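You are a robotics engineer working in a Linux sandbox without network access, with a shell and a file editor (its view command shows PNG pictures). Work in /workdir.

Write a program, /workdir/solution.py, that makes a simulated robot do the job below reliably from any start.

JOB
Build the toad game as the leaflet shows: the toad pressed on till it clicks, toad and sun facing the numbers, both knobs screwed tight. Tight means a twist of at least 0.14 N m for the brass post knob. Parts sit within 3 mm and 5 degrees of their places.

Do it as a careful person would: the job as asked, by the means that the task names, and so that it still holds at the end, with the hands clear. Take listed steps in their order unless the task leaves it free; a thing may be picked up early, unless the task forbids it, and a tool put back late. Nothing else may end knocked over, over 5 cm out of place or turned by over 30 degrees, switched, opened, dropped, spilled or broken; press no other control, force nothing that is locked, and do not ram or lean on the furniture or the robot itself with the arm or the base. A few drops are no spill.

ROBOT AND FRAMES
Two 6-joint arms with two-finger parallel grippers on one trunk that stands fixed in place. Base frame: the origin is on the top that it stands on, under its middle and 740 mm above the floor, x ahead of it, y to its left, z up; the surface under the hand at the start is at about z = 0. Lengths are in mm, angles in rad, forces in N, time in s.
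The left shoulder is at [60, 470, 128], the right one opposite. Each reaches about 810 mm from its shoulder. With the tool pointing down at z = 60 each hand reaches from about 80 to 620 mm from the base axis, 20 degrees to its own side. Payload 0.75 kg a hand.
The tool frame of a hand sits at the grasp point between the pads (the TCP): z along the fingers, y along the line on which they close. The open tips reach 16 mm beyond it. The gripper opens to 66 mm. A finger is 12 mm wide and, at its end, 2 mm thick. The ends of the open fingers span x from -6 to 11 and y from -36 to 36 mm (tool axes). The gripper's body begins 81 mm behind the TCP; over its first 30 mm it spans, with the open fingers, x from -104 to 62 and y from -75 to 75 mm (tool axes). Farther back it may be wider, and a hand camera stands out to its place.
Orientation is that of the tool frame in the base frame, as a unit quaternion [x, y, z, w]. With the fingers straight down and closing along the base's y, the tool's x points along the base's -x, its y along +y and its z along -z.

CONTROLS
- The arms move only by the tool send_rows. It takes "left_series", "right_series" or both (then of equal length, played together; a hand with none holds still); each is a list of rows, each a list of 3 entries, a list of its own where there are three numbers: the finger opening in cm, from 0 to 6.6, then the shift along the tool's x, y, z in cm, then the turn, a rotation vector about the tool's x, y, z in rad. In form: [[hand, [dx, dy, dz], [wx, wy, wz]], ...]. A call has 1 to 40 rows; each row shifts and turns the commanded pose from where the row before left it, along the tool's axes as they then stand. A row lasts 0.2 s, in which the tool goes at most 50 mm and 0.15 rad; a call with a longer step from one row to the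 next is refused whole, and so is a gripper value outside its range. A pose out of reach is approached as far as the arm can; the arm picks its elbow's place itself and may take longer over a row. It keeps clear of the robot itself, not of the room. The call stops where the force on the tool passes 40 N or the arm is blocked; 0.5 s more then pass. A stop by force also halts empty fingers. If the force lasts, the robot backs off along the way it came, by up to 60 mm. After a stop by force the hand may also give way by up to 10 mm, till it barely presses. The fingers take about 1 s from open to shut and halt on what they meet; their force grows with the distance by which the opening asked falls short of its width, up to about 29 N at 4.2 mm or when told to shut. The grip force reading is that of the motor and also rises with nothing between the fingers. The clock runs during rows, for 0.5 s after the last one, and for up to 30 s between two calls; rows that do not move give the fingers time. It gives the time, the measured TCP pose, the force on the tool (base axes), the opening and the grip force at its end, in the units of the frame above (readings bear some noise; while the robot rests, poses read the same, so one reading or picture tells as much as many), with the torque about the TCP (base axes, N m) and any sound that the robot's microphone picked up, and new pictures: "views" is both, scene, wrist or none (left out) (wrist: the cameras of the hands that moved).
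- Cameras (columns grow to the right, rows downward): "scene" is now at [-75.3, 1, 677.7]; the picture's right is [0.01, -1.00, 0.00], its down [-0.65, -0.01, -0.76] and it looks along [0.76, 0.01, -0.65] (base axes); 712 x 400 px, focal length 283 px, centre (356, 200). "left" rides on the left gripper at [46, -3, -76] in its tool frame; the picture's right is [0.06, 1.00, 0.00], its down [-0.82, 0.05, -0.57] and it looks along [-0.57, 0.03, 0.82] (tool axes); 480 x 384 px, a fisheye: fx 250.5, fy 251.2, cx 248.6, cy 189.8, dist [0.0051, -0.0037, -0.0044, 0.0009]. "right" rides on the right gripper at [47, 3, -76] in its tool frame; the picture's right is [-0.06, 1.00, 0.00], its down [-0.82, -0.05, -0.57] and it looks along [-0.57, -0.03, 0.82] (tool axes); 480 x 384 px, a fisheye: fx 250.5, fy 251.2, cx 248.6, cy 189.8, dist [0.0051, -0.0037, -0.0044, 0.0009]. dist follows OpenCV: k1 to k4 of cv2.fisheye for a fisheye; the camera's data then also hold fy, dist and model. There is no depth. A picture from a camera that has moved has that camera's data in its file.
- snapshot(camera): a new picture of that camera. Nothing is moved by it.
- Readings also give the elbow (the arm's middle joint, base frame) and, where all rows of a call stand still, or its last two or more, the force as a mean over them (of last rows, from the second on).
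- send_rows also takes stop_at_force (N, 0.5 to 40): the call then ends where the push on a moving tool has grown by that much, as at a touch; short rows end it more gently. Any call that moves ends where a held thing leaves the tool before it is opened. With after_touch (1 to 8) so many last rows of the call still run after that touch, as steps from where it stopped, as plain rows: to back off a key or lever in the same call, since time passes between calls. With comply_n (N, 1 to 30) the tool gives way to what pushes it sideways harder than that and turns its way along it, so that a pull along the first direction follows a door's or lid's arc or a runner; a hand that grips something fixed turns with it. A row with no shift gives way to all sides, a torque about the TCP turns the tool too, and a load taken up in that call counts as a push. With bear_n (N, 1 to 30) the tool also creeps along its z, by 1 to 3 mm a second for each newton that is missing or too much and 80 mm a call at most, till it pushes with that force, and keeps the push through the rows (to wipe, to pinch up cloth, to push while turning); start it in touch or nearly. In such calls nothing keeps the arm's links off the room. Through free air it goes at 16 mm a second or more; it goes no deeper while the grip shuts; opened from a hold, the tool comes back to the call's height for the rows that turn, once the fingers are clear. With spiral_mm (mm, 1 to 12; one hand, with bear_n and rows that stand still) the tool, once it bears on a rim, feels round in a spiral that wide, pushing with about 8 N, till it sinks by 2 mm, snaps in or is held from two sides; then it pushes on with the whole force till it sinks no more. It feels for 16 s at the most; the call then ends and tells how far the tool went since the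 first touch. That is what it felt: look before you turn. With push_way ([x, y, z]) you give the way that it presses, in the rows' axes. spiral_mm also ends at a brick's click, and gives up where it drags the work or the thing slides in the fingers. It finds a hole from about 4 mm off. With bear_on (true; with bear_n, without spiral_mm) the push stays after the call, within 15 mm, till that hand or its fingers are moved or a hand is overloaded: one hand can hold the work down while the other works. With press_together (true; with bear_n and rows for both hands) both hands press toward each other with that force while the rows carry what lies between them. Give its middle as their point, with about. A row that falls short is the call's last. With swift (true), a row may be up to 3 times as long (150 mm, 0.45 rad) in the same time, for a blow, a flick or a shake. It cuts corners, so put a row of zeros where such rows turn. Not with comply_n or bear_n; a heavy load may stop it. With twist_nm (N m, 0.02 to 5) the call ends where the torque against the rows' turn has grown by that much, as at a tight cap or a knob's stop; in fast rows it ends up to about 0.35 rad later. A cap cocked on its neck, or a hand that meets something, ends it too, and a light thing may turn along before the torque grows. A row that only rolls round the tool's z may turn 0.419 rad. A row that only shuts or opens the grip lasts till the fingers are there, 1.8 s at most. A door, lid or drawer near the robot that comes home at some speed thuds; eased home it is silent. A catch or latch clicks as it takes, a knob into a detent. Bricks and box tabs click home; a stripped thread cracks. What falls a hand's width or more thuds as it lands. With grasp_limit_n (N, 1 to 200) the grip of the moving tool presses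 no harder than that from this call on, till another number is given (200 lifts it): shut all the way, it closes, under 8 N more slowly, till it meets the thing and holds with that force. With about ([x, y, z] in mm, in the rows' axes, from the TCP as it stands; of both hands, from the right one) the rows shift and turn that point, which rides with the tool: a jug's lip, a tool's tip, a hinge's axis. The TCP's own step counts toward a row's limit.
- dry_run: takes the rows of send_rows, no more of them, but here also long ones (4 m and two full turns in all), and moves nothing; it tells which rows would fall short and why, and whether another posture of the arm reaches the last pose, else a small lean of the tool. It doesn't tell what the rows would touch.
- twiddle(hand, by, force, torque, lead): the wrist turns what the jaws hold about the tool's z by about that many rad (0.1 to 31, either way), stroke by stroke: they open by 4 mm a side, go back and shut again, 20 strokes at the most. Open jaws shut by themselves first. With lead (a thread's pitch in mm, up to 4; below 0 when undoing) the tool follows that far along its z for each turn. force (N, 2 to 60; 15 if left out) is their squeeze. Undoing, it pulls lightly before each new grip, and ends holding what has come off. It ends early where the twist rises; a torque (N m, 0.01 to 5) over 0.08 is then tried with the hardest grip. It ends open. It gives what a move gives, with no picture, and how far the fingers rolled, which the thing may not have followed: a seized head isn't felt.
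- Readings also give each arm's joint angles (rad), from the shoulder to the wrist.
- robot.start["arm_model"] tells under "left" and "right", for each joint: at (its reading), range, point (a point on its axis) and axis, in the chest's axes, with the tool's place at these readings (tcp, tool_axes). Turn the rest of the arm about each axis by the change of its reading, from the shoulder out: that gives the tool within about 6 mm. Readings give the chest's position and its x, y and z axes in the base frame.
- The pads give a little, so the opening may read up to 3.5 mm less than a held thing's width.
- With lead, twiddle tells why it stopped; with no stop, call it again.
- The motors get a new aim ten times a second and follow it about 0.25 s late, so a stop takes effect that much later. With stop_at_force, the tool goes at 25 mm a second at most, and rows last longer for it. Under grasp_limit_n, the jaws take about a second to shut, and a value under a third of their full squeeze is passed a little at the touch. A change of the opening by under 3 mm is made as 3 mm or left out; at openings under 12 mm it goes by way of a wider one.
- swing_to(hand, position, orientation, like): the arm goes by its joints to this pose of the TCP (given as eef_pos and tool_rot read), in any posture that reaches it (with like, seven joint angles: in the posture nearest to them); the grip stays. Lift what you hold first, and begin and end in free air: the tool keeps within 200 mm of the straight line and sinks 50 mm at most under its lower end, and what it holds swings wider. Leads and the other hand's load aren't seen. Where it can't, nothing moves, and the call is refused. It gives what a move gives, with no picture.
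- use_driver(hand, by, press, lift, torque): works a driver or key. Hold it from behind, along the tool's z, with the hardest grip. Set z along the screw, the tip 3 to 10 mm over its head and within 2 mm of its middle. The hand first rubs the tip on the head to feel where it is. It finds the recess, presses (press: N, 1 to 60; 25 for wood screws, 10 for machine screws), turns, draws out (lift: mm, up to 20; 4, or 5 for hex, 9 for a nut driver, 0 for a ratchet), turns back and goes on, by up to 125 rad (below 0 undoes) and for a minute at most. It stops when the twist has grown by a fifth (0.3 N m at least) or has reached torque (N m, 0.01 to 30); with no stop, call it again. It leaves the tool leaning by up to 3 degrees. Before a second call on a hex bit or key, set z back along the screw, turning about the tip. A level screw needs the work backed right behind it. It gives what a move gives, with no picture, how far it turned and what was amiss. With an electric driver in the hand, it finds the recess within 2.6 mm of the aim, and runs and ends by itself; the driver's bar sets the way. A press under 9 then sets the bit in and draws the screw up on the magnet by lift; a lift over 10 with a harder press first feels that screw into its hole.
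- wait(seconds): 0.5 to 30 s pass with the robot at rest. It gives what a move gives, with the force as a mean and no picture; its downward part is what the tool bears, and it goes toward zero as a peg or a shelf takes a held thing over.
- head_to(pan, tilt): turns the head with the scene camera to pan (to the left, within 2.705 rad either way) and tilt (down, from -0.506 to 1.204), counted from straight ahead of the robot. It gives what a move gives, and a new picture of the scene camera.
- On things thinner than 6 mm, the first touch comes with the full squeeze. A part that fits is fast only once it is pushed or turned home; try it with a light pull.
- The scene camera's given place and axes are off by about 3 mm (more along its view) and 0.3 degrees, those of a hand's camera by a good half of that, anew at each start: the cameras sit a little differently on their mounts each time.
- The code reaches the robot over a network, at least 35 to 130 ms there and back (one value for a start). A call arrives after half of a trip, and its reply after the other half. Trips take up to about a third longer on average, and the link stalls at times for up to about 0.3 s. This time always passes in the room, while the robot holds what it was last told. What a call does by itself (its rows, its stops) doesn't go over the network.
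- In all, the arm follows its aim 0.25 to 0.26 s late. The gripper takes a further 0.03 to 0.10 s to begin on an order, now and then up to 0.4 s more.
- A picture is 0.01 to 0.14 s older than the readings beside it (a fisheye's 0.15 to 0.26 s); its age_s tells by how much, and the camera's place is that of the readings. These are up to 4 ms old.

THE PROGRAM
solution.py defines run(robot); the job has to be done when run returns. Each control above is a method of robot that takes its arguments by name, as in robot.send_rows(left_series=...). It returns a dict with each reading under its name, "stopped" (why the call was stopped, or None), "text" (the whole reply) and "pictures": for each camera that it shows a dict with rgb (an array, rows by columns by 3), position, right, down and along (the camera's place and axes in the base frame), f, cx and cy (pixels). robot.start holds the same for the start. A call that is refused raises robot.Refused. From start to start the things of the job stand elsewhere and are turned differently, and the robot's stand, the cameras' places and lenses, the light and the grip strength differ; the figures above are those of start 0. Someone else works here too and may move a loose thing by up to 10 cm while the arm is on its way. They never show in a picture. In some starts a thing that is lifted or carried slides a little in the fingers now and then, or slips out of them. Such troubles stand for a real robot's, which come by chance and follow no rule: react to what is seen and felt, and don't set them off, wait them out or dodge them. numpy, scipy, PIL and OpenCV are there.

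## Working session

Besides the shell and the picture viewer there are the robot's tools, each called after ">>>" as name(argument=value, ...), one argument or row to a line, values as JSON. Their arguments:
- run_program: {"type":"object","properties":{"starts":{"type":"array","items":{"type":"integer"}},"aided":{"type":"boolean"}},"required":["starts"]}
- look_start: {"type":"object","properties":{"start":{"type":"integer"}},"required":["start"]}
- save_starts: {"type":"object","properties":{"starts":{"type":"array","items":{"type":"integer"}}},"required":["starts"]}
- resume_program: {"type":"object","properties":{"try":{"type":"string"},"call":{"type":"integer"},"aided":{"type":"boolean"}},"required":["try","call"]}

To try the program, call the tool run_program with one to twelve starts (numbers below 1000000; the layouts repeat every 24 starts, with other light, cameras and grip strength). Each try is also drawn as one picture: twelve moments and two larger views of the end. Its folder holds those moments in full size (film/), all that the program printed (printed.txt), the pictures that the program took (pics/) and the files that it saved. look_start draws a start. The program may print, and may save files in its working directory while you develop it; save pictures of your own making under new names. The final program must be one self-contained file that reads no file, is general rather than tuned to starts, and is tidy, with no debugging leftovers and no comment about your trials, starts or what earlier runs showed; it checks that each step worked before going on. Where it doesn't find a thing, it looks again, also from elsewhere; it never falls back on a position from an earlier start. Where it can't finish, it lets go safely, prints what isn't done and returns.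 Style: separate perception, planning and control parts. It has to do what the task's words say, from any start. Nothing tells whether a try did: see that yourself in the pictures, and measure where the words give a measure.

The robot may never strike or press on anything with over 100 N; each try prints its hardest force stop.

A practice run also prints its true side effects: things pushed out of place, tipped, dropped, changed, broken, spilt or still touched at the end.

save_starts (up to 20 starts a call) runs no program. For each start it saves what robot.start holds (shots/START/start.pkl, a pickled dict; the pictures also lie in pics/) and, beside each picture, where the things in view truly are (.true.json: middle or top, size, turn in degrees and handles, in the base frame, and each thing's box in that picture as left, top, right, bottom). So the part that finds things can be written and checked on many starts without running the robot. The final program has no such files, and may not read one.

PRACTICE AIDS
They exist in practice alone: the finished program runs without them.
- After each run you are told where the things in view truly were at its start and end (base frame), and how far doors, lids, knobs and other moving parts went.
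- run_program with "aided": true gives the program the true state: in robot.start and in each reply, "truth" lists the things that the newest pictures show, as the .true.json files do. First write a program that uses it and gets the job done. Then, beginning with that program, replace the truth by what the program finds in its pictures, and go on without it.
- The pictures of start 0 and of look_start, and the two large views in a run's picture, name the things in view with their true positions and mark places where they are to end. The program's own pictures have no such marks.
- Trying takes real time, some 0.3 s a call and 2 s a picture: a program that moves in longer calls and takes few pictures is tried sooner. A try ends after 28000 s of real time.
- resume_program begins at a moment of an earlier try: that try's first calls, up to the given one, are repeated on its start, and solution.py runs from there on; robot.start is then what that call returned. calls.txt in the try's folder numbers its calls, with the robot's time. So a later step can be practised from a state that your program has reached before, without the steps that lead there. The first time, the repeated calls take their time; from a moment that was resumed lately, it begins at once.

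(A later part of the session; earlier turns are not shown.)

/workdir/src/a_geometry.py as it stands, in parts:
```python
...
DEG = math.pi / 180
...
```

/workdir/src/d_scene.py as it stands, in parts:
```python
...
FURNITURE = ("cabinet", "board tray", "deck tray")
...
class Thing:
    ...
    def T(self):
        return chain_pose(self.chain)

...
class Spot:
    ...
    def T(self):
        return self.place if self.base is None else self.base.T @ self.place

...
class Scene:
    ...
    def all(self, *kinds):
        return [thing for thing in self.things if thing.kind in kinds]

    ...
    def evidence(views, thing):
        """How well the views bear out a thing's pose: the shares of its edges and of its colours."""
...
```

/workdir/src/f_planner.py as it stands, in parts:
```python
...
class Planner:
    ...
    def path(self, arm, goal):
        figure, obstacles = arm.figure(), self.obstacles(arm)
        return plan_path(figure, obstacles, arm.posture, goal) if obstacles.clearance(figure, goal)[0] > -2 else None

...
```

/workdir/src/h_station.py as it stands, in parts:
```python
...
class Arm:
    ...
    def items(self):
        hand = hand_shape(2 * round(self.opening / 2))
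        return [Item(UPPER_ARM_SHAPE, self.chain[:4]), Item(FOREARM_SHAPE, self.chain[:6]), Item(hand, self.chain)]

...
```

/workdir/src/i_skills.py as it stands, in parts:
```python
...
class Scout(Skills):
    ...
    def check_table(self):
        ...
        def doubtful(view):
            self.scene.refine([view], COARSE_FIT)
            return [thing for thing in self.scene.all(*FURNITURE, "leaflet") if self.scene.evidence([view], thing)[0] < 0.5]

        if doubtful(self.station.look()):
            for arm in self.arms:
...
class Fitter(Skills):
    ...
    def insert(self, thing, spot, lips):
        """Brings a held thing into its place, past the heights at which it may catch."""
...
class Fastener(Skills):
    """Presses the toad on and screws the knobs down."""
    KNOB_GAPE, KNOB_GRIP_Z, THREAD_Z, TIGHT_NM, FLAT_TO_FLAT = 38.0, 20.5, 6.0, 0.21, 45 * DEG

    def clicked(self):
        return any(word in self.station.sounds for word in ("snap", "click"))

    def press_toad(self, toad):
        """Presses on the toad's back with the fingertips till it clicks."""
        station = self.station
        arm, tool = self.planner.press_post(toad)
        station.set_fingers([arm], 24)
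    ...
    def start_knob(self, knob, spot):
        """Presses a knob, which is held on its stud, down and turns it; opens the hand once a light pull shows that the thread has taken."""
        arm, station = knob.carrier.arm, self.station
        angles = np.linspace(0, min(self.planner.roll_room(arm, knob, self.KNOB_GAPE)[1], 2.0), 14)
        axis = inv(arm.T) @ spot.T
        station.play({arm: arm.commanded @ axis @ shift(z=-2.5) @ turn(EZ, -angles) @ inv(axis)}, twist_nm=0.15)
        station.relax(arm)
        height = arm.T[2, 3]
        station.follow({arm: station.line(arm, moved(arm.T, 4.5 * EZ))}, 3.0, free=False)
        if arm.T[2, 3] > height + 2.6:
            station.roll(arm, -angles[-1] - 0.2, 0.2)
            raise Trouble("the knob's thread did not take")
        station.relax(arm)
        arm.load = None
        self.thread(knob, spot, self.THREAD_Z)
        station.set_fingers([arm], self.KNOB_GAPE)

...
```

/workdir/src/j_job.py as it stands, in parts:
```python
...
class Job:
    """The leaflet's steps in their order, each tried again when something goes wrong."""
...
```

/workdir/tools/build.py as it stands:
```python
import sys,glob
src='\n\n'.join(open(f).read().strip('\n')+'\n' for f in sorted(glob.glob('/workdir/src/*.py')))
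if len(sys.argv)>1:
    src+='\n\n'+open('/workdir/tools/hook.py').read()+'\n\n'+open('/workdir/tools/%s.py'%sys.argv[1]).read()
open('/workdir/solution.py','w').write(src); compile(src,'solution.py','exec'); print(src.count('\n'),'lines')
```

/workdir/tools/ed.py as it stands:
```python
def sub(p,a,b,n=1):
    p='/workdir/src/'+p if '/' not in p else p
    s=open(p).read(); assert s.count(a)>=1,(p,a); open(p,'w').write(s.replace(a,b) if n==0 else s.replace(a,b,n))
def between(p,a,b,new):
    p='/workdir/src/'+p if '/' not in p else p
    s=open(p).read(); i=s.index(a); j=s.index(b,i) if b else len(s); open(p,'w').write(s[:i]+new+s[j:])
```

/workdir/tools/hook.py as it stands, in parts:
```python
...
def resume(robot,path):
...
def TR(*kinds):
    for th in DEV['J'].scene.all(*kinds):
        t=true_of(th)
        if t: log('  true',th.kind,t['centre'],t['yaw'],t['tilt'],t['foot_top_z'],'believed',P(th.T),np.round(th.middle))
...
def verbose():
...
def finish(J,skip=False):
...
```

```bash
cd /workdir; grep -n "slow follow\|Trouble\|SPOILT\|DROP\|start_knob" runs/059_start231/log.txt | cut -c1-220; cat tools/hook.py
```

```text
24:[1161 1683 135] SPOILT x -0.2..-0.2 y -0.1..-0.1 z 11.6..11.6
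25:[1164 1691 144] slow follow rise 3.5 [ 0.6 -0.2 -3.6]
26:[1165 1694 147] PRINT Trouble: the knob's thread did not take.
39:[1200 1732 227] DROP
41:[1204 1737 234] PRINT Trouble: dropped.
67:[1273 1902 614] slow follow rise 6.1 [  2.9   2.7 -15.8]
69:[1274 1904 619] PRINT Trouble: the knob slipped out of the right hand.
# ---- development hooks
import builtins,pickle,time,sys,io,os,glob,json,traceback
np.set_printoptions(suppress=True,precision=2,linewidth=200)
G=globals(); DEV=dict(robot=None,calls=0,t=0.0,t0=time.time(),n=0,truth={},log=None)
def log(*a):
    if DEV['log'] is None: DEV['log']=open('log.txt','a') if DEV['robot'] is not None else sys.stdout
    builtins.print('[%d %.0f %.0f]'%(DEV['calls'],DEV['t'],time.time()-DEV['t0']),*a,file=DEV['log'],flush=True)
class Pk(pickle.Pickler):
    def persistent_id(s,o):
        if isinstance(o,type) and G.get(o.__name__) is o and o.__module__==Scene.__module__: return ('g',o.__name__)
        if isinstance(o,Shape):
            for k,v in SHAPES.items():
                if v is o: return ('s',k)
            if o is TRUNK_SHAPE: return ('g','TRUNK_SHAPE')
            if o is UPPER_ARM_SHAPE: return ('g','UPPER_ARM_SHAPE')
            if o is FOREARM_SHAPE: return ('g','FOREARM_SHAPE')
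            if len(o.solids)==9: return ('h',int(round(2*np.abs(o.solids[0].corners[:,1]).min())))
        if isinstance(o,Proxy): return ('r',)
class Upk(pickle.Unpickler):
    def persistent_load(s,p):
        return G[p[1]] if p[0]=='g' else SHAPES[p[1]] if p[0]=='s' else hand_shape(p[1]) if p[0]=='h' else DEV['robot']
def _pic_get(s): d=dict(s.__dict__); d['_maps']={}; d.pop('tone'); return d
def _pic_set(s,d): s.__dict__.update(d); s.tone=cv2.GaussianBlur(np.sqrt(s.rgb.astype(np.float32)/255+0.02),(0,0),0.6)
Picture.__getstate__=_pic_get; Picture.__setstate__=_pic_set
def _view_get(s): d=dict(s.__dict__); d['blind']=(np.packbits(s.blind>0),s.blind.shape); return d
def _view_set(s,d): s.__dict__.update(d); s.blind=np.unpackbits(d['blind'][0])[:np.prod(d['blind'][1])].reshape(d['blind'][1])
View.__getstate__=_view_get; View.__setstate__=_view_set
def _arm_get(s): d=dict(s.__dict__); d['_blinds']={}; return d
Arm.__getstate__=_arm_get
def dump(name,o):
    with open(name+'.pkl','wb') as f: Pk(f).dump(o)
def load(name):
    with open(name if name.endswith('.pkl') else name+'.pkl','rb') as f: return Upk(f).load()
KN={'toad game cabinet':'cabinet','cream sun board':'sun board','red side board':'side board','pale divider':'divider','green deck':'deck','yellow paddle wheel':'wheel','chrome bridge':'bridge','brass toad':'toad','brass post knob':'knob','toad game leaflet':'leaflet'}
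class Proxy:
    def __init__(s,r): s._r=r; s.start=r.start; s.Refused=r.Refused; DEV['robot']=s; s.last=r.start
    def __getattr__(s,name):
        f=getattr(s._r,name)
        def call(**k):
            DEV['calls']+=1
            try: r=f(**k)
            except s.Refused as e: log('REFUSED',name,str(e)[:200]); raise
            s.last=r
            if name=='swing_to' and r['t']-DEV['t']>1.6: log('slow swing %.1f'%(r['t']-DEV['t']))
            if 't' in r: DEV['t']=r['t']
            if r.get('truth'): DEV['truth']=r['truth']
            if r.get('stopped') or name in('twiddle',) or any(w in r.get('text','').lower() for w in('heard',)): log('REPLY',name,r.get('stopped'),'|',[l for l in r['text'].split('\n') if not l.startswith(('left_','right_','chest','head','t:'))])
            return r
        return call
def draw(view,s=2,gamma=0.75,roi=None,items=None,col=(0,255,255),blind=False):
    im=(255*(view.picture.rgb[:,:,::-1]/255.)**gamma).astype(np.uint8)
    if blind: im[view.blind>0,2]+=40
    im=cv2.resize(im,None,fx=s,fy=s,interpolation=cv2.INTER_CUBIC)
    for it in items if items is not None else [i for i in view.items if isinstance(i,Thing)]:
        idx,_=view.edges(it); u=np.round((view.pixels(apply(it.T,it.shape.point[idx]))+0.5)*s-0.5).astype(int)
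        u=u[(u[:,0]>=0)&(u[:,1]>=0)&(u[:,0]<im.shape[1]-1)&(u[:,1]<im.shape[0]-1)]
        for dx in range(1+(s>3)):
            for dy in range(1+(s>3)): im[u[:,1]+dy,u[:,0]+dx]=col
    if roi is not None:
        x,y,w,h=[int(v) for v in roi]; o=np.zeros((h*s,w*s,3),np.uint8); x=max(x,0);y=max(y,0); c=im[y*s:(y+h)*s,x*s:(x+w)*s]; o[:c.shape[0],:c.shape[1]]=c; im=o
    return im
def montage(ims,cols,f='/workdir/view/a.png',labels=None):
    h=max(i.shape[0] for i in ims); w=max(i.shape[1] for i in ims); rows=(len(ims)+cols-1)//cols
    M=np.zeros((rows*h,cols*w,3),np.uint8)
    for k,i in enumerate(ims):
        M[k//cols*h:k//cols*h+i.shape[0],k%cols*w:k%cols*w+i.shape[1]]=i
        if labels: cv2.putText(M,str(labels[k]),(k%cols*w+4,k//cols*h+14),cv2.FONT_HERSHEY_SIMPLEX,0.5,(0,255,0),1)
    cv2.imwrite(f,M)
def P(T): return '(%.1f %.1f %.1f | %.1f %.1f %.1f)'%(*T[:3,3],*Rotation.from_matrix(T[:3,:3]).as_euler('xyz',degrees=True))
def S(step): return '(%.2f %.2f %.2f | %.2f %.2f %.2f)'%(*step[:3],*(step[3:]/DEG))
def wrap_method(cls,name,after=None,before=None):
    f=cls.__dict__[name]; static=isinstance(f,staticmethod); f=f.__func__ if static else f
    def g(*a,**k):
        if before: before(*a,**k)
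        r=f(*a,**k)
        if after: after(r,*a,**k)
        return r
    setattr(cls,name,staticmethod(g) if static else g)
def true_of(thing):
    c=[t for t in DEV['truth'].get('things',[]) if KN.get(t['name'],'tray') in thing.kind] if isinstance(DEV['truth'],dict) else [t for t in DEV['truth'] if KN.get(t['name'],'tray') in thing.kind]
    return min(c,key=lambda t:norm(np.subtract(t['centre'],thing.middle))) if c else None
def resume(robot,path):
    robot=Proxy(robot); J=load('/workdir/runs/'+path); DEV['calls']=int(path.split('/c')[-1]); DEV['t']=robot.start['t']
    if not isinstance(J,Job):
        J.station.__dict__.setdefault('sounds',''); J=Job(J.station,J.planner); J.parts=J.scene.all(*[s.kind for s in STEPS]); J.site=J.scene.one('cabinet').T
    DEV['J']=J
    for t in J.scene.things+J.parts: t.__dict__.setdefault('failed_grasps',[])
    J.planner.__dict__.setdefault('random',np.random.default_rng(0))
    for a in J.station.arms:
        if 'bias' not in a.__dict__: a.__dict__.pop('lags',0); a.bias=np.zeros(6)
        a.__dict__.setdefault('tare',np.eye(4)); a.note(robot.start)
    return J
def fresh(robot):
    st=Station(Proxy(robot),Scene()); DEV['J']=Job(st,Planner(st.scene,st.arms)); return DEV['J']
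def truth():
    t=DEV['truth']; return t.get('things',[]) if isinstance(t,dict) else t
def TR(*kinds):
    for th in DEV['J'].scene.all(*kinds):
        t=true_of(th)
        if t: log('  true',th.kind,t['centre'],t['yaw'],t['tilt'],t['foot_top_z'],'believed',P(th.T),np.round(th.middle))
def mark(J): dump('c%d'%DEV['calls'],J); log('CHECKPOINT')
PICS=[]
def shot(v,label='',thing=None,size=None):
    im=draw(v,2,items=[i for i in v.items if isinstance(i,Thing) and i.kind!='leaflet']); cv2.putText(im,'%d %s'%(DEV['calls'],label),(4,16),0,0.55,(0,255,0),1); cv2.imwrite('v%03d.png'%DEV['calls'],im)
DEPTH={'divider':48,'deck':48,'toad':12,'wheel':10,'bridge':9,'sun board':40,'side board':40,'knob':12.5}

def MS(spot,th):
    d=spot.misses(th); return 'x %.1f..%.1f y %.1f..%.1f z %.1f..%.1f'%tuple(np.c_[d.min(0),d.max(0)].ravel())
def G2(g): return 'pad%s lean%.0f w%.0f'%(np.round(apply(g.pose,PAD)).astype(int),math.degrees(math.acos(np.clip(-g.pose[2,2],-1,1))),g.width)
CUR={}
def verbose():
    G['print']=lambda *a:(log('PRINT',*a),sys.stdout.write('[%d] '%DEV['calls']+' '.join(map(str,a))+'\n'))
    wrap_method(Router,'route',lambda r,s,*a:log('ROUTE',s.thing.kind,r.hold.arm.side,r.way,'%.1f'%r.cost,G2(r.hold.grasp),P(r.target),r.taker and G2(r.taker.grasp)))
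    wrap_method(Fitter,'insert',before=lambda s,th,spot,lips:CUR.update(spot=spot),after=lambda r,s,th,spot,lips:log('INSERTED',th.kind,MS(spot,th)))
    wrap_method(Fitter,'watch',before=lambda s,th,*a:CUR.update(pre=MS(CUR['spot'],th)),after=lambda r,s,th,*a:log('watch',CUR['pre'],'|',MS(CUR['spot'],th),np.round(s.scene.evidence(r[-2:],th),2)))
    wrap_method(Fitter,'observe',lambda r,s,th,spot,*a,**k:log('observed',len(r),MS(spot,th),S(step_between(shift(*PAD),th.carrier.link.T)),spot.base and np.round(s.scene.evidence(r,spot.base),2)))
    wrap_method(Fitter,'lower',lambda r,s,th,T,*a,**k:log('lowered',S(step_between(T,th.carrier.arm.T)),th.carrier.arm.force))
    wrap_method(Fitter,'check_sight',lambda r,s,th,views:(log('sight',th.kind,r,np.round(s.scene.evidence(views,th),2),P(th.T),MS(CUR['spot'],th) if CUR.get('seat') else ''),r or TR(th.kind)))
    wrap_method(Fitter,'check_seat',before=lambda *a:CUR.update(seat=1),after=lambda r,s,th,spot:(CUR.update(seat=0),TR(th.kind,'cabinet')))
    wrap_method(Scene,'find_in_hand',before=lambda s,th,v:CUR.update(ih=th.in_hand),after=lambda r,s,th,v:log('in hand',S(step_between(CUR['ih'],th.in_hand))))
    wrap_method(Scene,'search',lambda r,s,th,views,*a:log('search',th.kind,r,P(th.T),np.round(s.evidence(views,th),2)))
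    wrap_method(Scene,'find_near',lambda r,s,th,view:log('find_near',th.kind,r,P(th.T),np.round(s.evidence([view],th),2)))
    wrap_method(Planner,'next_pull',lambda r,s,goal:log('pull',len(r[0]),P(r[0][-1]),'goal',P(goal),'crowd %.0f'%s.crowding(r[0]).max(),[P(g) for g in r[1]]))
    wrap_method(Hauler,'haul',lambda r,s,track:(log('hauled',P(s.scene.one('cabinet').T),[a.opening for a in s.arms]),TR('cabinet')))
    wrap_method(Planner,'free_spot',lambda r,s,arm:log('free spot',P(r.T)))
    wrap_method(Scout,'check_table',lambda r,s:log('table',[(t.kind,np.round(s.scene.evidence([VIEWS[-1][1]],t)[0],2).item()) for t in s.scene.all(*FURNITURE,'leaflet')]))
    wrap_method(Fastener,'stroke',lambda r,s,arm,k,spot,gently:(log('stroke',r,'%.1f'%spot.misses(k)[0,2],gently),TR('knob')))
    wrap_method(Fastener,'tighten',lambda r,s,arm,k:log('tighten',r,'%.2f'%arm.twist))
    wrap_method(Station,'settle',lambda r,s,arm,T,*a,**k:r>1.5*k.get('tolerance',.5) and log('settle miss',arm.side,'%.1f'%r,np.round(arm.T[:3,3]-T[:3,3],1),arm.force,'q',np.round(arm.posture,2),'dq',np.round(1e3*(arm.posture-arm.posture_for(T))),'bias',np.round(1e3*arm.bias)))
    def _fol(r,s,paths,pace=32.0,*a,**k):
        if pace==3.0: arm=list(paths)[0]; log('slow follow rise %.1f'%(arm.T[2,3]-CUR['z']),arm.force)
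    wrap_method(Station,'follow',_fol,before=lambda s,paths,*a,**k:CUR.update(z=list(paths)[0].T[2,3]))
    wrap_method(Router,'any_hold',lambda r,s:log('TIGHT',r.arm.side,G2(r.grasp)))
    wrap_method(Job,'survey',lambda r,s:TR(*SHAPES))
    wrap_method(Job,'persist',before=lambda s,action,*a:(log('=====',action.__name__,a and a[0].kind),action.__name__!='survey' and mark(s)))
    wrap_method(Station,'set_fingers',lambda r,s,arms,o:log('fingers',o,[a.opening for a in arms]) if o==0 else 0)
    def keep(r,s,*a): VIEWS.append((DEV['calls'],r)); flush(3)
    wrap_method(Station,'look',keep)
VIEWS=[]
def flush(n=0):
    while len(VIEWS)>n:
        c,v=VIEWS.pop(0); dump('v%03d'%c,v); cv2.imwrite('v%03d.png'%c,LAST.pop(id(v)) if id(v) in LAST else v.picture.rgb[:,:,::-1])
LAST={}
def _rf(r,s,views,*a,**k):
    for c,v in VIEWS:
        if any(v is w for w in views):
            im=draw(v,2,items=[i for i in v.items if isinstance(i,Thing) and i.kind!='leaflet']); cv2.putText(im,str(c),(4,16),0,0.55,(0,255,0),1); LAST[id(v)]=im
wrap_method(Scene,'refine',_rf)
def guarded(f):
    def run(robot):
        try: f(robot)
        except Exception: log(traceback.format_exc()[-900:]); print('CRASH'); mark(DEV['J'])
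        finally: flush()
    return run
def finish(J,skip=False):
    try:
        if not skip: J.build()
        else:
            for step in STEPS:
                if J.open_places[step.kind] and (step.kind!='toad' or not any(k.middle[1]>100 for k in J.scene.all('knob'))): J.take_step(step)
                while J.open_places[step.kind]: J.persist(J.build_in,step)
    except Trouble as e: print('Stopped',e)
    J.persist(J.clear_hands); print('open',{k:len(v) for k,v in J.open_places.items() if v},'calls',DEV['calls'],'t %.0f'%DEV['t'],'real %.0f'%(time.time()-DEV['t0']))
def pin_all(sc):
    for st in STEPS[:7]:
        for t in sc.all(st.kind):
            if t.carrier is not None and getattr(t.carrier,'kind','')==st.base:
                b=sc.one(st.base); t.pin(Spot(b,b.T@min(st.places,key=lambda p:norm(p[:3,3]-t.link.T[:3,3]))))
```

```bash
cd /workdir; cat src/d_scene.py
```

```text
# How far a fit may move a thing: mm along and degrees about its own axes.
FLAT = ((30, 30, 0.02), (0.01, 0.01, 15))
SETTLED = ((2.5, 2.5, 0.02), (0.01, 0.01, 1.5))
STEADY = ((1.2, 1.2, 0.02), (0.01, 0.01, 0.45))
SEATED = ((0.5, 0.5, 0.15), (0.15, 0.15, 0.25))
THREADED = ((0.15, 0.15, 1.5), 0.02)
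RESTING, LEANING, FAST = (4.0, 5.0), (2.5, 2.0), (0.02, 0.02)
FURNITURE = ("cabinet", "board tray", "deck tray")
SMALL = ("toad", "wheel", "bridge", "knob")
# Ranges of x and y: the table, and where each small thing is looked for first.
TABLE = np.array([(120.0, 760.0), (-600.0, 600.0)])
HAUNTS = {"bridge": ((500, 740), (130, 520)), **dict.fromkeys(("toad", "wheel", "knob"), ((420, 720), (-550, -110)))}


@functools.cache
def lies_of(kind, fallen):
    """The poses in which a thing may lie on a spot: upright, or in any way."""
    shape = SHAPES[kind]
    stances = turns(EX, 15, -90, 90) if kind in RACKS else np.eye(4) if kind == "deck" else shape.stances()
    stances = stances if fallen or kind == "bridge" else np.eye(4)
    yaws = np.eye(4) if kind == "knob" and not fallen else turns(EZ, 10 if kind in SMALL else 5)
    return combos(slide(EZ, (0, DECK_REST_Z - TRAY_Z) if kind == "deck" else 0), shape.laid(combos(yaws, stances)))


class Grip:
    """What carries a held thing: the pads of a hand, between which it may slide and turn a little; a board only in their plane."""

    def __init__(self, arm):
        self.arm, self.link, self.width = arm, Link(shift(*PAD)), arm.opening
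        self.play = ((2.5, 0.5, 2.5), (1.2, 4.0, 1.2))

    def square_up(self, thing):
        """Lays a board that is pinched by its faces flat against the pads."""
        T = shift(*-PAD) @ thing.in_hand
        if thing.kind in RACKS and abs(T[1, 1]) > 0.9:
            T = pose(rotation(np.cross(T[:3, 1] * np.sign(T[1, 1]), EY))) @ T
            self.link.set(shift(*PAD))
            thing.link.set(moved(T, -T[1, 3] * EY))
            self.play = ((2.5, 0.8, 2.5), (0.3, 4.0, 0.3))

    def renew(self):
        """From now on the thing may sit otherwise in the fingers than earlier views show it."""
        self.link = copy.copy(self.link)

    @property
    def chain(self):
        return self.arm.chain + [self.link]

    @property
    def free(self):
        return {self.link: self.play, **self.arm.free}


class Thing:
    """A thing of the job; its link leads from what carries it: the base, another thing or a grip."""

    def __init__(self, kind, T=np.eye(4), carrier=None):
        self.kind, self.shape = kind, SHAPES[kind]
        self.link, self.carrier, self.failed_grasps = Link(T), carrier, []
        self.looseness = STEADY if kind == "cabinet" else SETTLED

    @property
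    def chain(self):
        return ([] if self.carrier is None else self.carrier.chain) + [self.link]

    @property
    def T(self):
        return chain_pose(self.chain)

    @property
    def middle(self):
        return apply(self.T, self.shape.centre)

    @property
    def free(self):
        return {self.link: self.looseness, **({} if self.carrier is None else self.carrier.free)}

    @property
    def held(self):
        return isinstance(self.carrier, Grip)

    @property
    def in_hand(self):
        """The pose of a held thing in the tool's frame."""
        return self.carrier.link.T @ self.link.T

    def as_now(self):
        """The thing as a picture shows it: if it is held, a twin that stays behind when the arm moves on."""
        if not self.held:
            return self
        twin = copy.copy(self)
        twin.carrier = copy.copy(self.carrier)
        twin.carrier.arm = copy.copy(self.carrier.arm)
        return twin

    def put(self, T):
        self.link.set(inv(chain_pose(self.chain[:-1])) @ T)

    def stand_for(self, T):
        """Takes such a side of a symmetric thing for its top that a pose meant for it is upright; returns that pose."""
        S = min(self.shape.symmetries, key=lambda S: round(tilt_of(T @ S), 3))
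        self.put(self.T @ S)
        return T @ S

    def pass_to(self, carrier, looseness):
        T, self.carrier, self.looseness = self.T, carrier, looseness
        self.put(T)

    def pin(self, spot):
        """Takes the thing as built in on a spot."""
        self.carrier, self.looseness = spot.base, SEATED
        self.put(spot.T)
        self.link.pinned = True


class Spot:
    """A pose for a thing, which goes along with the thing that it is on."""

    def __init__(self, base, T):
        self.base, self.place = base, T if base is None else inv(base.T) @ T

    @property
    def T(self):
        return self.place if self.base is None else self.base.T @ self.place

    def tool(self, thing, height, aside=np.zeros(3)):
        """The tool's pose that has a held thing at a height over this pose."""
        return self.T @ shift(*aside + height * EZ) @ inv(thing.in_hand)

    def misses(self, thing):
        """Where a thing's marks are, counted from where they should be."""
        marks = thing.shape.marks
        return min((apply(inv(self.T) @ thing.T @ S, marks) - marks for S in thing.shape.symmetries), key=norm)

    def seats(self, thing):
        """Whether a thing sits here; the toad and a knob do so before they are made fast."""
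        return bool(np.all(np.abs(self.misses(thing)) < {"knob": (6, 6, 12), "toad": (3.5, 3.5, 4.5)}.get(thing.kind, (3.5, 3.5, 3))))


def grid_poses(xs, ys, step):
    return combos(slide(EX, span(*xs, step)), slide(EY, span(*ys, step)))


class Scene:
    """What is known of the things on the table."""

    def __init__(self):
        self.things = []

    def all(self, *kinds):
        return [thing for thing in self.things if thing.kind in kinds]

    def one(self, kind):
        return self.all(kind)[0]

    def forget(self, thing):
        """Takes a thing as lost; its pose stays that at which it was last."""
        thing.pass_to(None, RESTING)
        self.things = [other for other in self.things if other is not thing]

    def balance(self, view):
        """Takes the colour of the bare table as the picture's white, if enough of it shows."""
        points = grid_poses((100, 690), (-560, 560), 16)[:, :3, 3] + 0.5 * EZ
        colours = lookup(view.picture.rgb, view.pixels(points[view.in_sight(points)])).astype(float) + 2
        red, blue = np.log(colours[:, 0] / colours[:, 1]), np.log(colours[:, 2] / colours[:, 1])
        colours = colours[(np.abs(red - 0.11) < 0.14) & (np.abs(blue + 0.22) < 0.14) & (colours[:, 1] > 80)]
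        if len(colours) >= 25:
            view.picture.white = np.median(colours / colours[:, 1:2], axis=0) * np.percentile(colours[:, 1], 60)

    @staticmethod
    def evidence(views, thing):
        """How well the views bear out a thing's pose: the shares of its edges and of its colours."""
        matches = [EdgeMatch(view, thing) for view in views]
        for match in matches:
            match.seek(2)
        shares, areas = np.transpose([view.colour_share(thing) for view in views])
        plain = thing.kind in ("leaflet", "board tray", "deck tray")
        bore = np.sign(sum(view.bore_shows(thing) for view in views)) if thing.kind == "knob" else 0
        return support(matches), 1.0 if plain else shares @ areas / (areas.sum() + 5) * (1 + 0.7 * bore)

    def locate(self, thing, views, poses, looseness=FLAT, keep=4, least_shown=0.0, **options):
        """Puts a thing at the best of many poses (base frame) at which enough of it shows; returns the evidence for it."""
        for view in views:
            view.items = view.others(thing) + [thing.as_now()]
        trials = []
        for T in best_poses(views, thing, poses, keep, **options):
            thing.put(T)
            fit([(view, thing) for view in views], {thing.link: looseness}, COARSE_FIT[1:])
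            thing.link.accept(looseness)
            shown = not least_shown or any(view.share_shown(thing) > least_shown for view in views)
            alone = all(norm(other.middle - thing.middle) > 12 for other in self.all(thing.kind) if other is not thing)
            trials.append((self.evidence(views, thing) if shown and alone else (0, 0), thing.link.home))
        evidence, T = max(trials, key=lambda trial: trial[0][0] + 0.6 * trial[0][1])
        thing.link.set(T)
        return evidence

    def find_in_hand(self, thing, views):
        """Finds a thing that may have slid or turned in the fingers: a little, by much, or also out of their plane."""
        start = thing.link.T
        trials = [(self.evidence(views, thing)[0] + 0.08, start)]
        for mm, deg, step, twist in ((12, 30, 3, 0), (30, 90, 3, 0), (9, 30, 6, 42))[:2 + (thing.kind in SMALL)]:
            spins = turns(EZ, 7 * deg / 30, -deg, deg) if thing.kind == "toad" and not twist else np.eye(4)
            slides = combos(slide(EX, span(-mm, mm, 3)), slide(EZ, span(-mm, mm, 3)), turns(EY, step, -deg, deg),
                            turns(EX, 7, -twist, twist), turns(EZ, 14, -twist, twist))
            edges, _ = self.locate(thing, views, combos(chain_pose(thing.carrier.chain), slides, start, spins), (1.5, 2.0))
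            trials.append((edges, thing.link.T))
            if max(trial[0] for trial in trials) > 0.66:
                break
        best = max(trials, key=lambda trial: trial[0])[1]
        thing.link.set(best)
        if best is not start:
            thing.carrier.square_up(thing)

    def find_close_by(self, thing, views):
        """Finds a small thing that may lie a little otherwise than thought."""
        centre = thing.shape.centre
        poses = combos(grid_poses((-15, 15), (-15, 15), 3), thing.T, shift(*centre), turns(EZ, 6, -18, 18), shift(*-centre))
        self.locate(thing, views, poses, RESTING)
        self.set_down(thing)

    def find_near(self, thing, view):
        """Finds a large thing again that may have been moved: a little, or else by much; returns whether it was found."""
        start = thing.T
        for mm, deg, step in ((30, 15, 6), (130, 70, 8)):
            if self.locate(thing, [view], combos(start, grid_poses((-mm, mm), (-mm, mm), step), turns(EZ, step / 2, -deg, deg)))[0] > 0.55:
                return True
        thing.put(start)
        return False

    def ground(self, points):
        """The height of the flat surface that lies on top at each point, and the thing that it belongs to."""
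        heights, owners = np.zeros(len(points)), np.full(len(points), None)
        for thing in self.all(*FURNITURE, "deck"):
            local, slab = apply(inv(thing.T), points), thing.shape.solids[0].corners
            top = thing.T[2, 3] + slab[:, 2].max()
            over = np.all(np.abs(local[:, :2]) < slab[:, :2].max(0), axis=1) & (heights < top) & (not thing.held)
            heights[over], owners[over] = top, thing
        return heights, owners

    def spots(self, xs, ys, step):
        """Points of the ground within a rectangle on which nothing known stands, and the leaflet does not lie."""
        points = grid_poses(xs, ys, step)[:, :3, 3]
        points[:, 2] = self.ground(points)[0]
        for thing in self.things:
            height, room = (0, 18) if thing.kind == "leaflet" else (9, 2)
            points = points[thing.shape.depth(apply(inv(thing.T), points + height * EZ)) > room]
        return points

    def perches(self, thing):
        """Poses off the ground in which a lost thing may be: about where it was last, or in or on its places."""
        step, centre = next(step for step in STEPS if step.kind == thing.kind), thing.shape.centre
        seeds = np.vstack([thing.T[None], combos(self.one(step.base).T, step.places, slide(EZ, span(0, step.lips[0], 4)))])
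        return combos(grid_poses((-12, 12), (-12, 12), 6), seeds, shift(*centre), turns(EX, 8, -24, 24), turns(EY, 6, -18, 18),
                      turns(EZ, 6, -12, 12), shift(*-centre))

    def search(self, thing, views, spots, fallen):
        """Looks for a thing at many spots, in each way that it may lie; if it is found, it joins the scene."""
        colour = collections.Counter(thing.shape.skin_colour).most_common(1)[0][0]
        middles, hints, last = spots + min(thing.shape.centre[2], 12) * EZ, np.zeros(len(spots)), thing.T
        for view in views:
            near = cv2.dilate(view.picture.colour_map(colour), np.ones((25, 25) if thing.kind == "bridge" else (7, 7), np.uint8))
            hints += lookup(near, view.pixels(middles)) * view.in_sight(middles)
        lies = lies_of(thing.kind, fallen)
        spots = spots[np.argsort(-hints)[:min(np.sum(hints > 0.4), 600000 // len(lies))]]
        searches = [(combos([pose(position=spot) for spot in spots], lies), dict(keep=20, cell=60))][:len(spots)]
        trials = []
        for poses, options in searches + ([(self.perches(thing), dict(keep=8))] if fallen else []):
            edges, colours = self.locate(thing, views, poses, RESTING, least_shown=0.45, **options)
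            trials += [(edges + 0.6 * colours, thing.T)] if edges > 0.62 and colours > 0.45 else []
        thing.put(max(trials, key=lambda trial: trial[0])[1] if trials else last)
        if trials:
            self.set_down(thing)
            self.things.append(thing)
        for view in views:
            view.items = view.others(thing) + ([thing] if trials else [])
        return bool(trials)

    def set_down(self, thing):
        """Lets a thing rest on what lies under it: quite flat, if it nearly is."""
        thing.put(min(thing.T @ thing.shape.symmetries, key=tilt_of))
        heights, owners = self.ground(thing.middle[None])
        level = tilt_of(thing.T) < 3 * DEG and abs(thing.T[2, 3] - heights[0]) < 2.5
        if level:
            thing.put(flat(*thing.T[:2, 3], yaw_of(thing.T), heights[0]))
        thing.pass_to(owners[0], SETTLED if level else LEANING)

    def find_large_things(self, view):
        """Finds the cabinet, the deck, the trays and the leaflet in a view of the whole table."""
        def find(kind, *factors):
            thing = Thing(kind)
            edges, colours = self.locate(thing, [view], combos(*factors), keep=6)
            if edges < 0.55 or colours < 0.35:
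                raise Trouble(f"the {kind} was not found")
            self.things.append(thing)
            return thing

        self.things = []
        find("cabinet", grid_poses((380, 640), (-160, 160), 9), turns(EZ, 5))
        deck = find("deck", grid_poses((360, 600), (-450, -150), 8), turns(EZ, 5), shift(z=DECK_REST_Z))
        tray = find("deck tray", deck.T, grid_poses((-12, 12), (-68, -32), 4), turns(EZ, 2, -6, 6), shift(z=-DECK_REST_Z))
        deck.pass_to(tray, SETTLED)
        find("leaflet", grid_poses((130, 260), (-220, 220), 7), turns(EZ, 3, 60, 120))
        tray = find("full board tray", grid_poses((420, 600), (180, 440), 7), turns(EZ, 4, 40, 140))
        tray.kind, tray.shape = "board tray", SHAPES["board tray"]
        boards = [Thing(kind, shift(0, y, TRAY_Z), tray) for kind, ys in RACKS.items() for y in ys]
        self.things += boards
        view.items += boards

    @staticmethod
    def orient(view, landmark, link, reach_deg):
        """Turns a link of the view's camera, which may be off by some degrees, till a landmark fits."""
        camera, start, trials = view.T, link.T, []
        pan, roll = span(-reach_deg, reach_deg, 0.6) * DEG, span(-reach_deg, reach_deg, 1.5) * DEG
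        poses = combos(camera, turn(EX, pan), turn(EY, pan), turn(EZ, roll), inv(camera) @ landmark.T)
        before = chain_pose(view.chain[:view.chain.index(link)])
        for T in best_poses([view], landmark, poses, keep=4, blur=2.2):
            link.T = inv(before) @ landmark.T @ inv(T) @ before @ start
            trials.append((support(fit([(view, landmark)], {link: (15, reach_deg)}, COARSE_FIT)), link.T))
            link.T = start
        quality, link.T = max(trials, key=lambda trial: trial[0])
        return quality

    def align(self, view, link):
        """Shifts a link of the view's camera, which may be off by a centimetre, till the thing that shows most fits, with all on it."""
        groups, extents = collections.defaultdict(list), collections.Counter()
        for _, thing in self.sightings([view]):
            if not thing.held:
                groups[thing.chain[0]].append((view, thing))
                extents[thing.chain[0]] += view.edges(thing)[1].sum()
        if max(extents.values(), default=0) < 600:
            return
        offsets, trials = [*7 * np.eye(3), *-7 * np.eye(3), *itertools.product((4.5, -4.5), repeat=3)], []
        for link.T in [link.T, np.eye(4), *(shift(*offset) for offset in offsets)]:
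            trials.append((support(fit(groups[max(extents, key=extents.get)], view.free, COARSE_FIT)) + 0.04 * (not trials), link.T))
            if trials[-1][0] > 0.83:
                break
        link.T = max(trials, key=lambda trial: trial[0])[1]

    def sightings(self, views, reach=520):
        """The pairs of a view and a thing that lies near enough before its camera."""
        pairs = []
        for view in views:
            for thing in (item for item in view.items if isinstance(item, Thing) and item.kind != "leaflet"):
                local = apply(inv(view.T), thing.middle)
                near = view.picture.lens is None or norm(local) < min(reach, 12 * thing.shape.radius)
                if near and local[2] > -thing.shape.radius:
                    pairs.append((view, thing))
        return pairs

    def refine(self, views, spreads=FINE_FIT, loose=()):
        """Fits the cameras and the things in sight to the views; `loose` frees more links, or frees them more."""
        sightings, free = self.sightings(views), {}
        for owner in [*views, *(thing for _, thing in sightings)]:
            free.update(owner.free)
        matches = fit(sightings, {**free, **dict(loose)}, spreads)
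        for _, thing in sightings:
            for link, looseness in thing.free.items():
                link.accept(looseness)
        return matches
```

```bash
cd /workdir; grep -h "table \[" runs/05[0-7]_*/log.txt | python3 -c "
import sys,re,numpy as np,collections
d=collections.defaultdict(list)
for l in sys.stdin:
    for k,v in re.findall(r\"\('([a-z ]+)', ([0-9.]+)\)\",l): d[k].append(float(v))
for k,v in d.items(): print(k,len(v),np.percentile(v,[0,1,5,25,50,75]))
"; grep -n "table \[" runs/059_start231/log.txt | cut -c1-200
```

```text
cabinet 345 [0.84 0.87 0.89 0.92 0.93 0.94]
deck tray 345 [0.89 0.89 0.91 0.92 0.94 0.95]
leaflet 345 [0.51   0.5344 0.602  0.72   0.8    0.84  ]
board tray 345 [0.63 0.84 0.89 0.92 0.93 0.94]
3:[1092 1600 3] table [('cabinet', 0.94), ('deck tray', 0.96), ('leaflet', 0.8), ('board tray', 0.93)]
27:[1168 1695 150] table [('cabinet', 0.91), ('deck tray', 0.95), ('leaflet', 0.81), ('board tray', 0.94)]
42:[1205 1737 237] table [('cabinet', 0.54), ('deck tray', 0.92), ('leaflet', 0.75), ('board tray', 0.93)]
70:[1283 1916 631] table [('cabinet', 0.78), ('deck tray', 0.9), ('leaflet', 0.67), ('board tray', 0.95)]
```

```bash
cd /workdir; cp -r src /tmp/src_bak13; python3 - <<'E'
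import sys; sys.path.insert(0,'/workdir/tools')
from ed import *
sub('i_skills.py','''            return [thing for thing in self.scene.all(*FURNITURE, "leaflet") if self.scene.evidence([view], thing)[0] < 0.5]
''','''            return [thing for thing in self.scene.all(*FURNITURE, "leaflet")
                    if self.scene.evidence([view], thing)[0] < (0.75 if thing.kind == "cabinet" else 0.5)]
''')
sub('i_skills.py','''        if arm.T[2, 3] > height + 2.6:
''','''        if arm.T[2, 3] > height + 2.6 and arm.force[2] > -self.HELD_DOWN_N:
''')
sub('i_skills.py','''    KNOB_GAPE, KNOB_GRIP_Z, THREAD_Z, TIGHT_NM, FLAT_TO_FLAT = 38.0, 20.5, 6.0, 0.21, 45 * DEG
''','''    KNOB_GAPE, KNOB_GRIP_Z, THREAD_Z, FLAT_TO_FLAT = 38.0, 20.5, 6.0, 45 * DEG
    TIGHT_NM, HELD_DOWN_N = 0.21, 9.0
''')
E
cat > tools/x_thr.py <<'E'
verbose(); Job.ATTEMPTS=5
@guarded
def run(robot):
    J=resume(robot,'057_start231/c1090'); finish(J,True); TR('knob','cabinet')
E
python3 tools/build.py x_thr
```

```text
3069 lines
```

>>> resume_program(
  try="057_start231",
  call=1090,
  aided=true,
)

```text
start 231: the program ran to its end; ended at 1820 s after 158 calls; force stops 0; side effects: none; picture: runs/060_start231/film.png
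truly, at the start (base frame, mm): toad game cabinet middle [483.0, 47.0, 59.0], turned 16.0 degrees; cream sun board middle [404.0, 351.0, 58.0], turned 91.0 degrees; red side board middle [450.0, 352.0, 32.0], turned 91.0 degrees; red side board middle [496.0, 353.0, 32.0], turned 91.0 degrees; pale divider middle [542.0, 354.0, 28.0], turned 91.0 degrees; pale divider middle [588.0, 355.0, 28.0], turned 91.0 degrees; green deck middle [470.0, -245.0, 40.0], turned 90.0 degrees; yellow paddle wheel middle [540.0, -397.0, 11.0], turned 18.0 degrees; chrome bridge middle [643.0, 296.0, 23.0], turned 91.0 degrees; chrome bridge middle [691.0, 374.0, 22.0], turned 177.0 degrees; brass toad middle [619.0, -163.0, 34.0], turned 90.0 degrees; brass post knob middle [590.0, -345.0, 14.0], turned 90.0 degrees; brass post knob middle [608.0, -293.0, 14.0], turned 55.0 degrees; toad game leaflet middle [200.0, -37.0, 133.0], turned 92.0 degrees; grey parts tray middle [520.0, -245.0, 12.0], turned 90.0 degrees
truly, at the end (base frame, mm): toad game cabinet middle [433.0, 54.0, 59.0], turned 91.0 degrees; cream sun board middle [334.0, 52.0, 119.0], turned 91.0 degrees; red side board middle [431.0, 176.0, 93.0], turned -179.0 degrees; red side board middle [435.0, -68.0, 93.0], turned 1.0 degrees; green deck middle [434.0, 54.0, 75.0], turned 91.0 degrees; yellow paddle wheel middle [479.0, 53.0, 84.0], turned 91.0 degrees; chrome bridge middle [477.0, 125.0, 84.0], turned 91.0 degrees; chrome bridge middle [480.0, -15.0, 84.0], turned 90.0 degrees; brass toad middle [407.0, 54.0, 95.0], turned 89.0 degrees; brass post knob middle [335.0, -72.0, 115.0], turned 168.0 degrees; brass post knob middle [331.0, 177.0, 115.0], turned 126.0 degrees; grey parts tray middle [525.0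, 358.0, 10.0], turned 90.0 degrees; grey parts tray middle [522.0, -249.0, 12.0], turned 90.0 degrees
[1248] open {} calls 1248 t 1820 real 389
```

```bash
cd /workdir; grep -n "slow follow\|Trouble\|stroke\|true knob\|tighten" runs/060_start231/log.txt | cut -c1-200
```

```text
21:[1142 1672 134] slow follow rise 0.3 [  3.3   4.2 -12. ]
23:[1158 1694 164] stroke False 7.1 False
24:[1158 1694 164]   true knob [337.0, -71.0, 120.0] 125.0 0 [111.0, 130.0] believed (328.3 -73.5 113.1 | 0.0 0.0 75.7) [328. -74. 122.]
25:[1158 1694 164]   true knob [332.0, 178.0, 115.0] 126.0 0 [106.0, 125.0] believed (325.1 175.5 106.0 | 0.0 -0.0 90.7) [325. 176. 115.]
27:[1169 1709 188] stroke False 6.1 False
28:[1169 1709 188]   true knob [337.0, -71.0, 120.0] -144.0 0 [110.0, 129.0] believed (328.5 -73.6 112.1 | 0.0 0.0 75.8) [329. -74. 121.]
29:[1169 1709 188]   true knob [332.0, 178.0, 115.0] 126.0 0 [106.0, 125.0] believed (325.0 175.5 106.0 | 0.0 -0.0 90.8) [325. 176. 115.]
31:[1178 1723 210] stroke False 5.4 False
32:[1178 1723 210]   true knob [337.0, -71.0, 119.0] -53.0 0 [110.0, 128.0] believed (328.4 -73.4 111.4 | 0.0 0.0 75.7) [328. -73. 121.]
33:[1178 1723 210]   true knob [332.0, 178.0, 115.0] 126.0 0 [106.0, 125.0] believed (325.1 175.6 106.0 | 0.0 -0.0 90.7) [325. 176. 115.]
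35:[1188 1736 232] stroke False 4.5 False
36:[1188 1736 232]   true knob [337.0, -71.0, 118.0] 37.0 0 [109.0, 127.0] believed (328.4 -73.4 110.5 | 0.0 0.0 75.7) [328. -73. 120.]
37:[1188 1736 232]   true knob [332.0, 178.0, 115.0] 126.0 0 [106.0, 125.0] believed (325.2 175.6 106.0 | 0.0 -0.0 90.7) [325. 176. 115.]
39:[1197 1750 256] stroke False 4.0 False
40:[1197 1750 256]   true knob [335.0, -72.0, 117.0] 129.0 0 [108.0, 127.0] believed (328.2 -73.6 110.0 | 0.0 0.0 75.7) [328. -74. 119.]
41:[1197 1750 256]   true knob [331.0, 177.0, 115.0] 126.0 0 [106.0, 125.0] believed (324.8 175.5 106.0 | 0.0 -0.0 90.7) [325. 176. 115.]
43:[1207 1763 279] stroke False 3.1 False
44:[1207 1763 279]   true knob [335.0, -72.0, 117.0] -143.0 0 [107.0, 126.0] believed (327.2 -74.2 109.1 | 0.0 0.0 75.6) [327. -74. 118.]
45:[1207 1763 279]   true knob [331.0, 177.0, 115.0] 126.0 0 [106.0, 125.0] believed (324.5 174.9 106.0 | -0.0 -0.0 90.6) [324. 175. 115.]
47:[1216 1781 317] stroke False 2.4 False
48:[1216 1781 317]   true knob [335.0, -72.0, 116.0] -52.0 0 [107.0, 125.0] believed (327.0 -74.2 108.4 | 0.0 0.0 75.5) [327. -74. 118.]
49:[1216 1781 317]   true knob [331.0, 177.0, 115.0] 126.0 0 [106.0, 125.0] believed (324.6 174.9 106.0 | 0.0 -0.0 90.5) [325. 175. 115.]
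52:[1228 1796 351] tighten True 0.22
53:[1230 1798 356] stroke True 1.8 False
54:[1230 1798 356]   true knob [335.0, -72.0, 115.0] 170.0 0 [106.0, 125.0] believed (326.3 -74.4 107.8 | 0.0 0.0 75.5) [326. -74. 117.]
55:[1230 1798 356]   true knob [331.0, 177.0, 115.0] 126.0 0 [106.0, 125.0] believed (324.0 174.7 106.0 | -0.0 -0.0 90.5) [324. 175. 115.]
59:[1242 1811 381] tighten True 0.23
60:[1244 1813 383] stroke True 0.7 True
61:[1244 1813 383]   true knob [335.0, -72.0, 115.0] 168.0 0 [106.0, 125.0] believed (326.8 -74.8 106.7 | 0.0 -0.0 75.7) [327. -75. 116.]
62:[1244 1813 383]   true knob [331.0, 177.0, 115.0] 126.0 0 [106.0, 125.0] believed (323.9 174.6 106.0 | -0.0 -0.0 90.7) [324. 175. 115.]
67:[1248 1820 389]   true knob [335.0, -72.0, 115.0] 168.0 0 [106.0, 125.0] believed (326.7 -74.6 106.0 | -0.0 0.0 75.7) [327. -75. 115.]
68:[1248 1820 389]   true knob [331.0, 177.0, 115.0] 126.0 0 [106.0, 125.0] believed (323.9 174.6 106.0 | -0.0 -0.0 90.7) [324. 175. 115.]
```

```bash
cd /workdir; python3 tools/build.py x_full; (timeout 280 python3 tools/sim.py 21 2>&1 | tail -5) & (timeout 280 python3 tools/sim.py 15 2>&1 | tail -5); wait
```

```text
3068 lines
21 [430.  13.] pull28/c8 pull6/c1 divi:L divi:L deck:R knob:R knob:L toad:R whee:R brid:L brid:L sun :L side:L side:L side:Rh knob:L !!Trouble: the knob's thread did not take. room2.5 !!Trouble: the knob's thread did not take. STOP | calls 604 pics 208 t 851 cpu 67 
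15 [430.  54.] pull19/c6 pull8/c0 divi:L divi:L deck:R knob:R knob:L toad:R whee:R whee:L brid:L brid:L sun :L side:L side:L side:Rh knob:L !!Trouble: the knob's thread did not take. !!Trouble: the knob's thread did not take. STOP | calls 628 pics 209 t 896 cpu 95 
```

```bash
cd /workdir; grep -n "force\|HELD\|TIGHT" tools/sim.py | cut -c1-220
```

```text
16:            T=s.L[h].tool(s.q[h]); r.update({h+'_eef_pos':T[:3,3],h+'_tool_rot':Rotation.from_matrix(T[:3,:3]).as_quat(),h+'_grip_width':s.w[h],h+'_force':[0,0,0],h+'_ft_torque':-s.twist*T[:3,2]})
```

```bash
cd /workdir; sed -i "s/h+'_force':\[0,0,0\]/h+'_force':[0,0,-12]/" tools/sim.py; python3 tools/build.py x_full; grep -c "" solution.py
```

```text
3068 lines
3068
```

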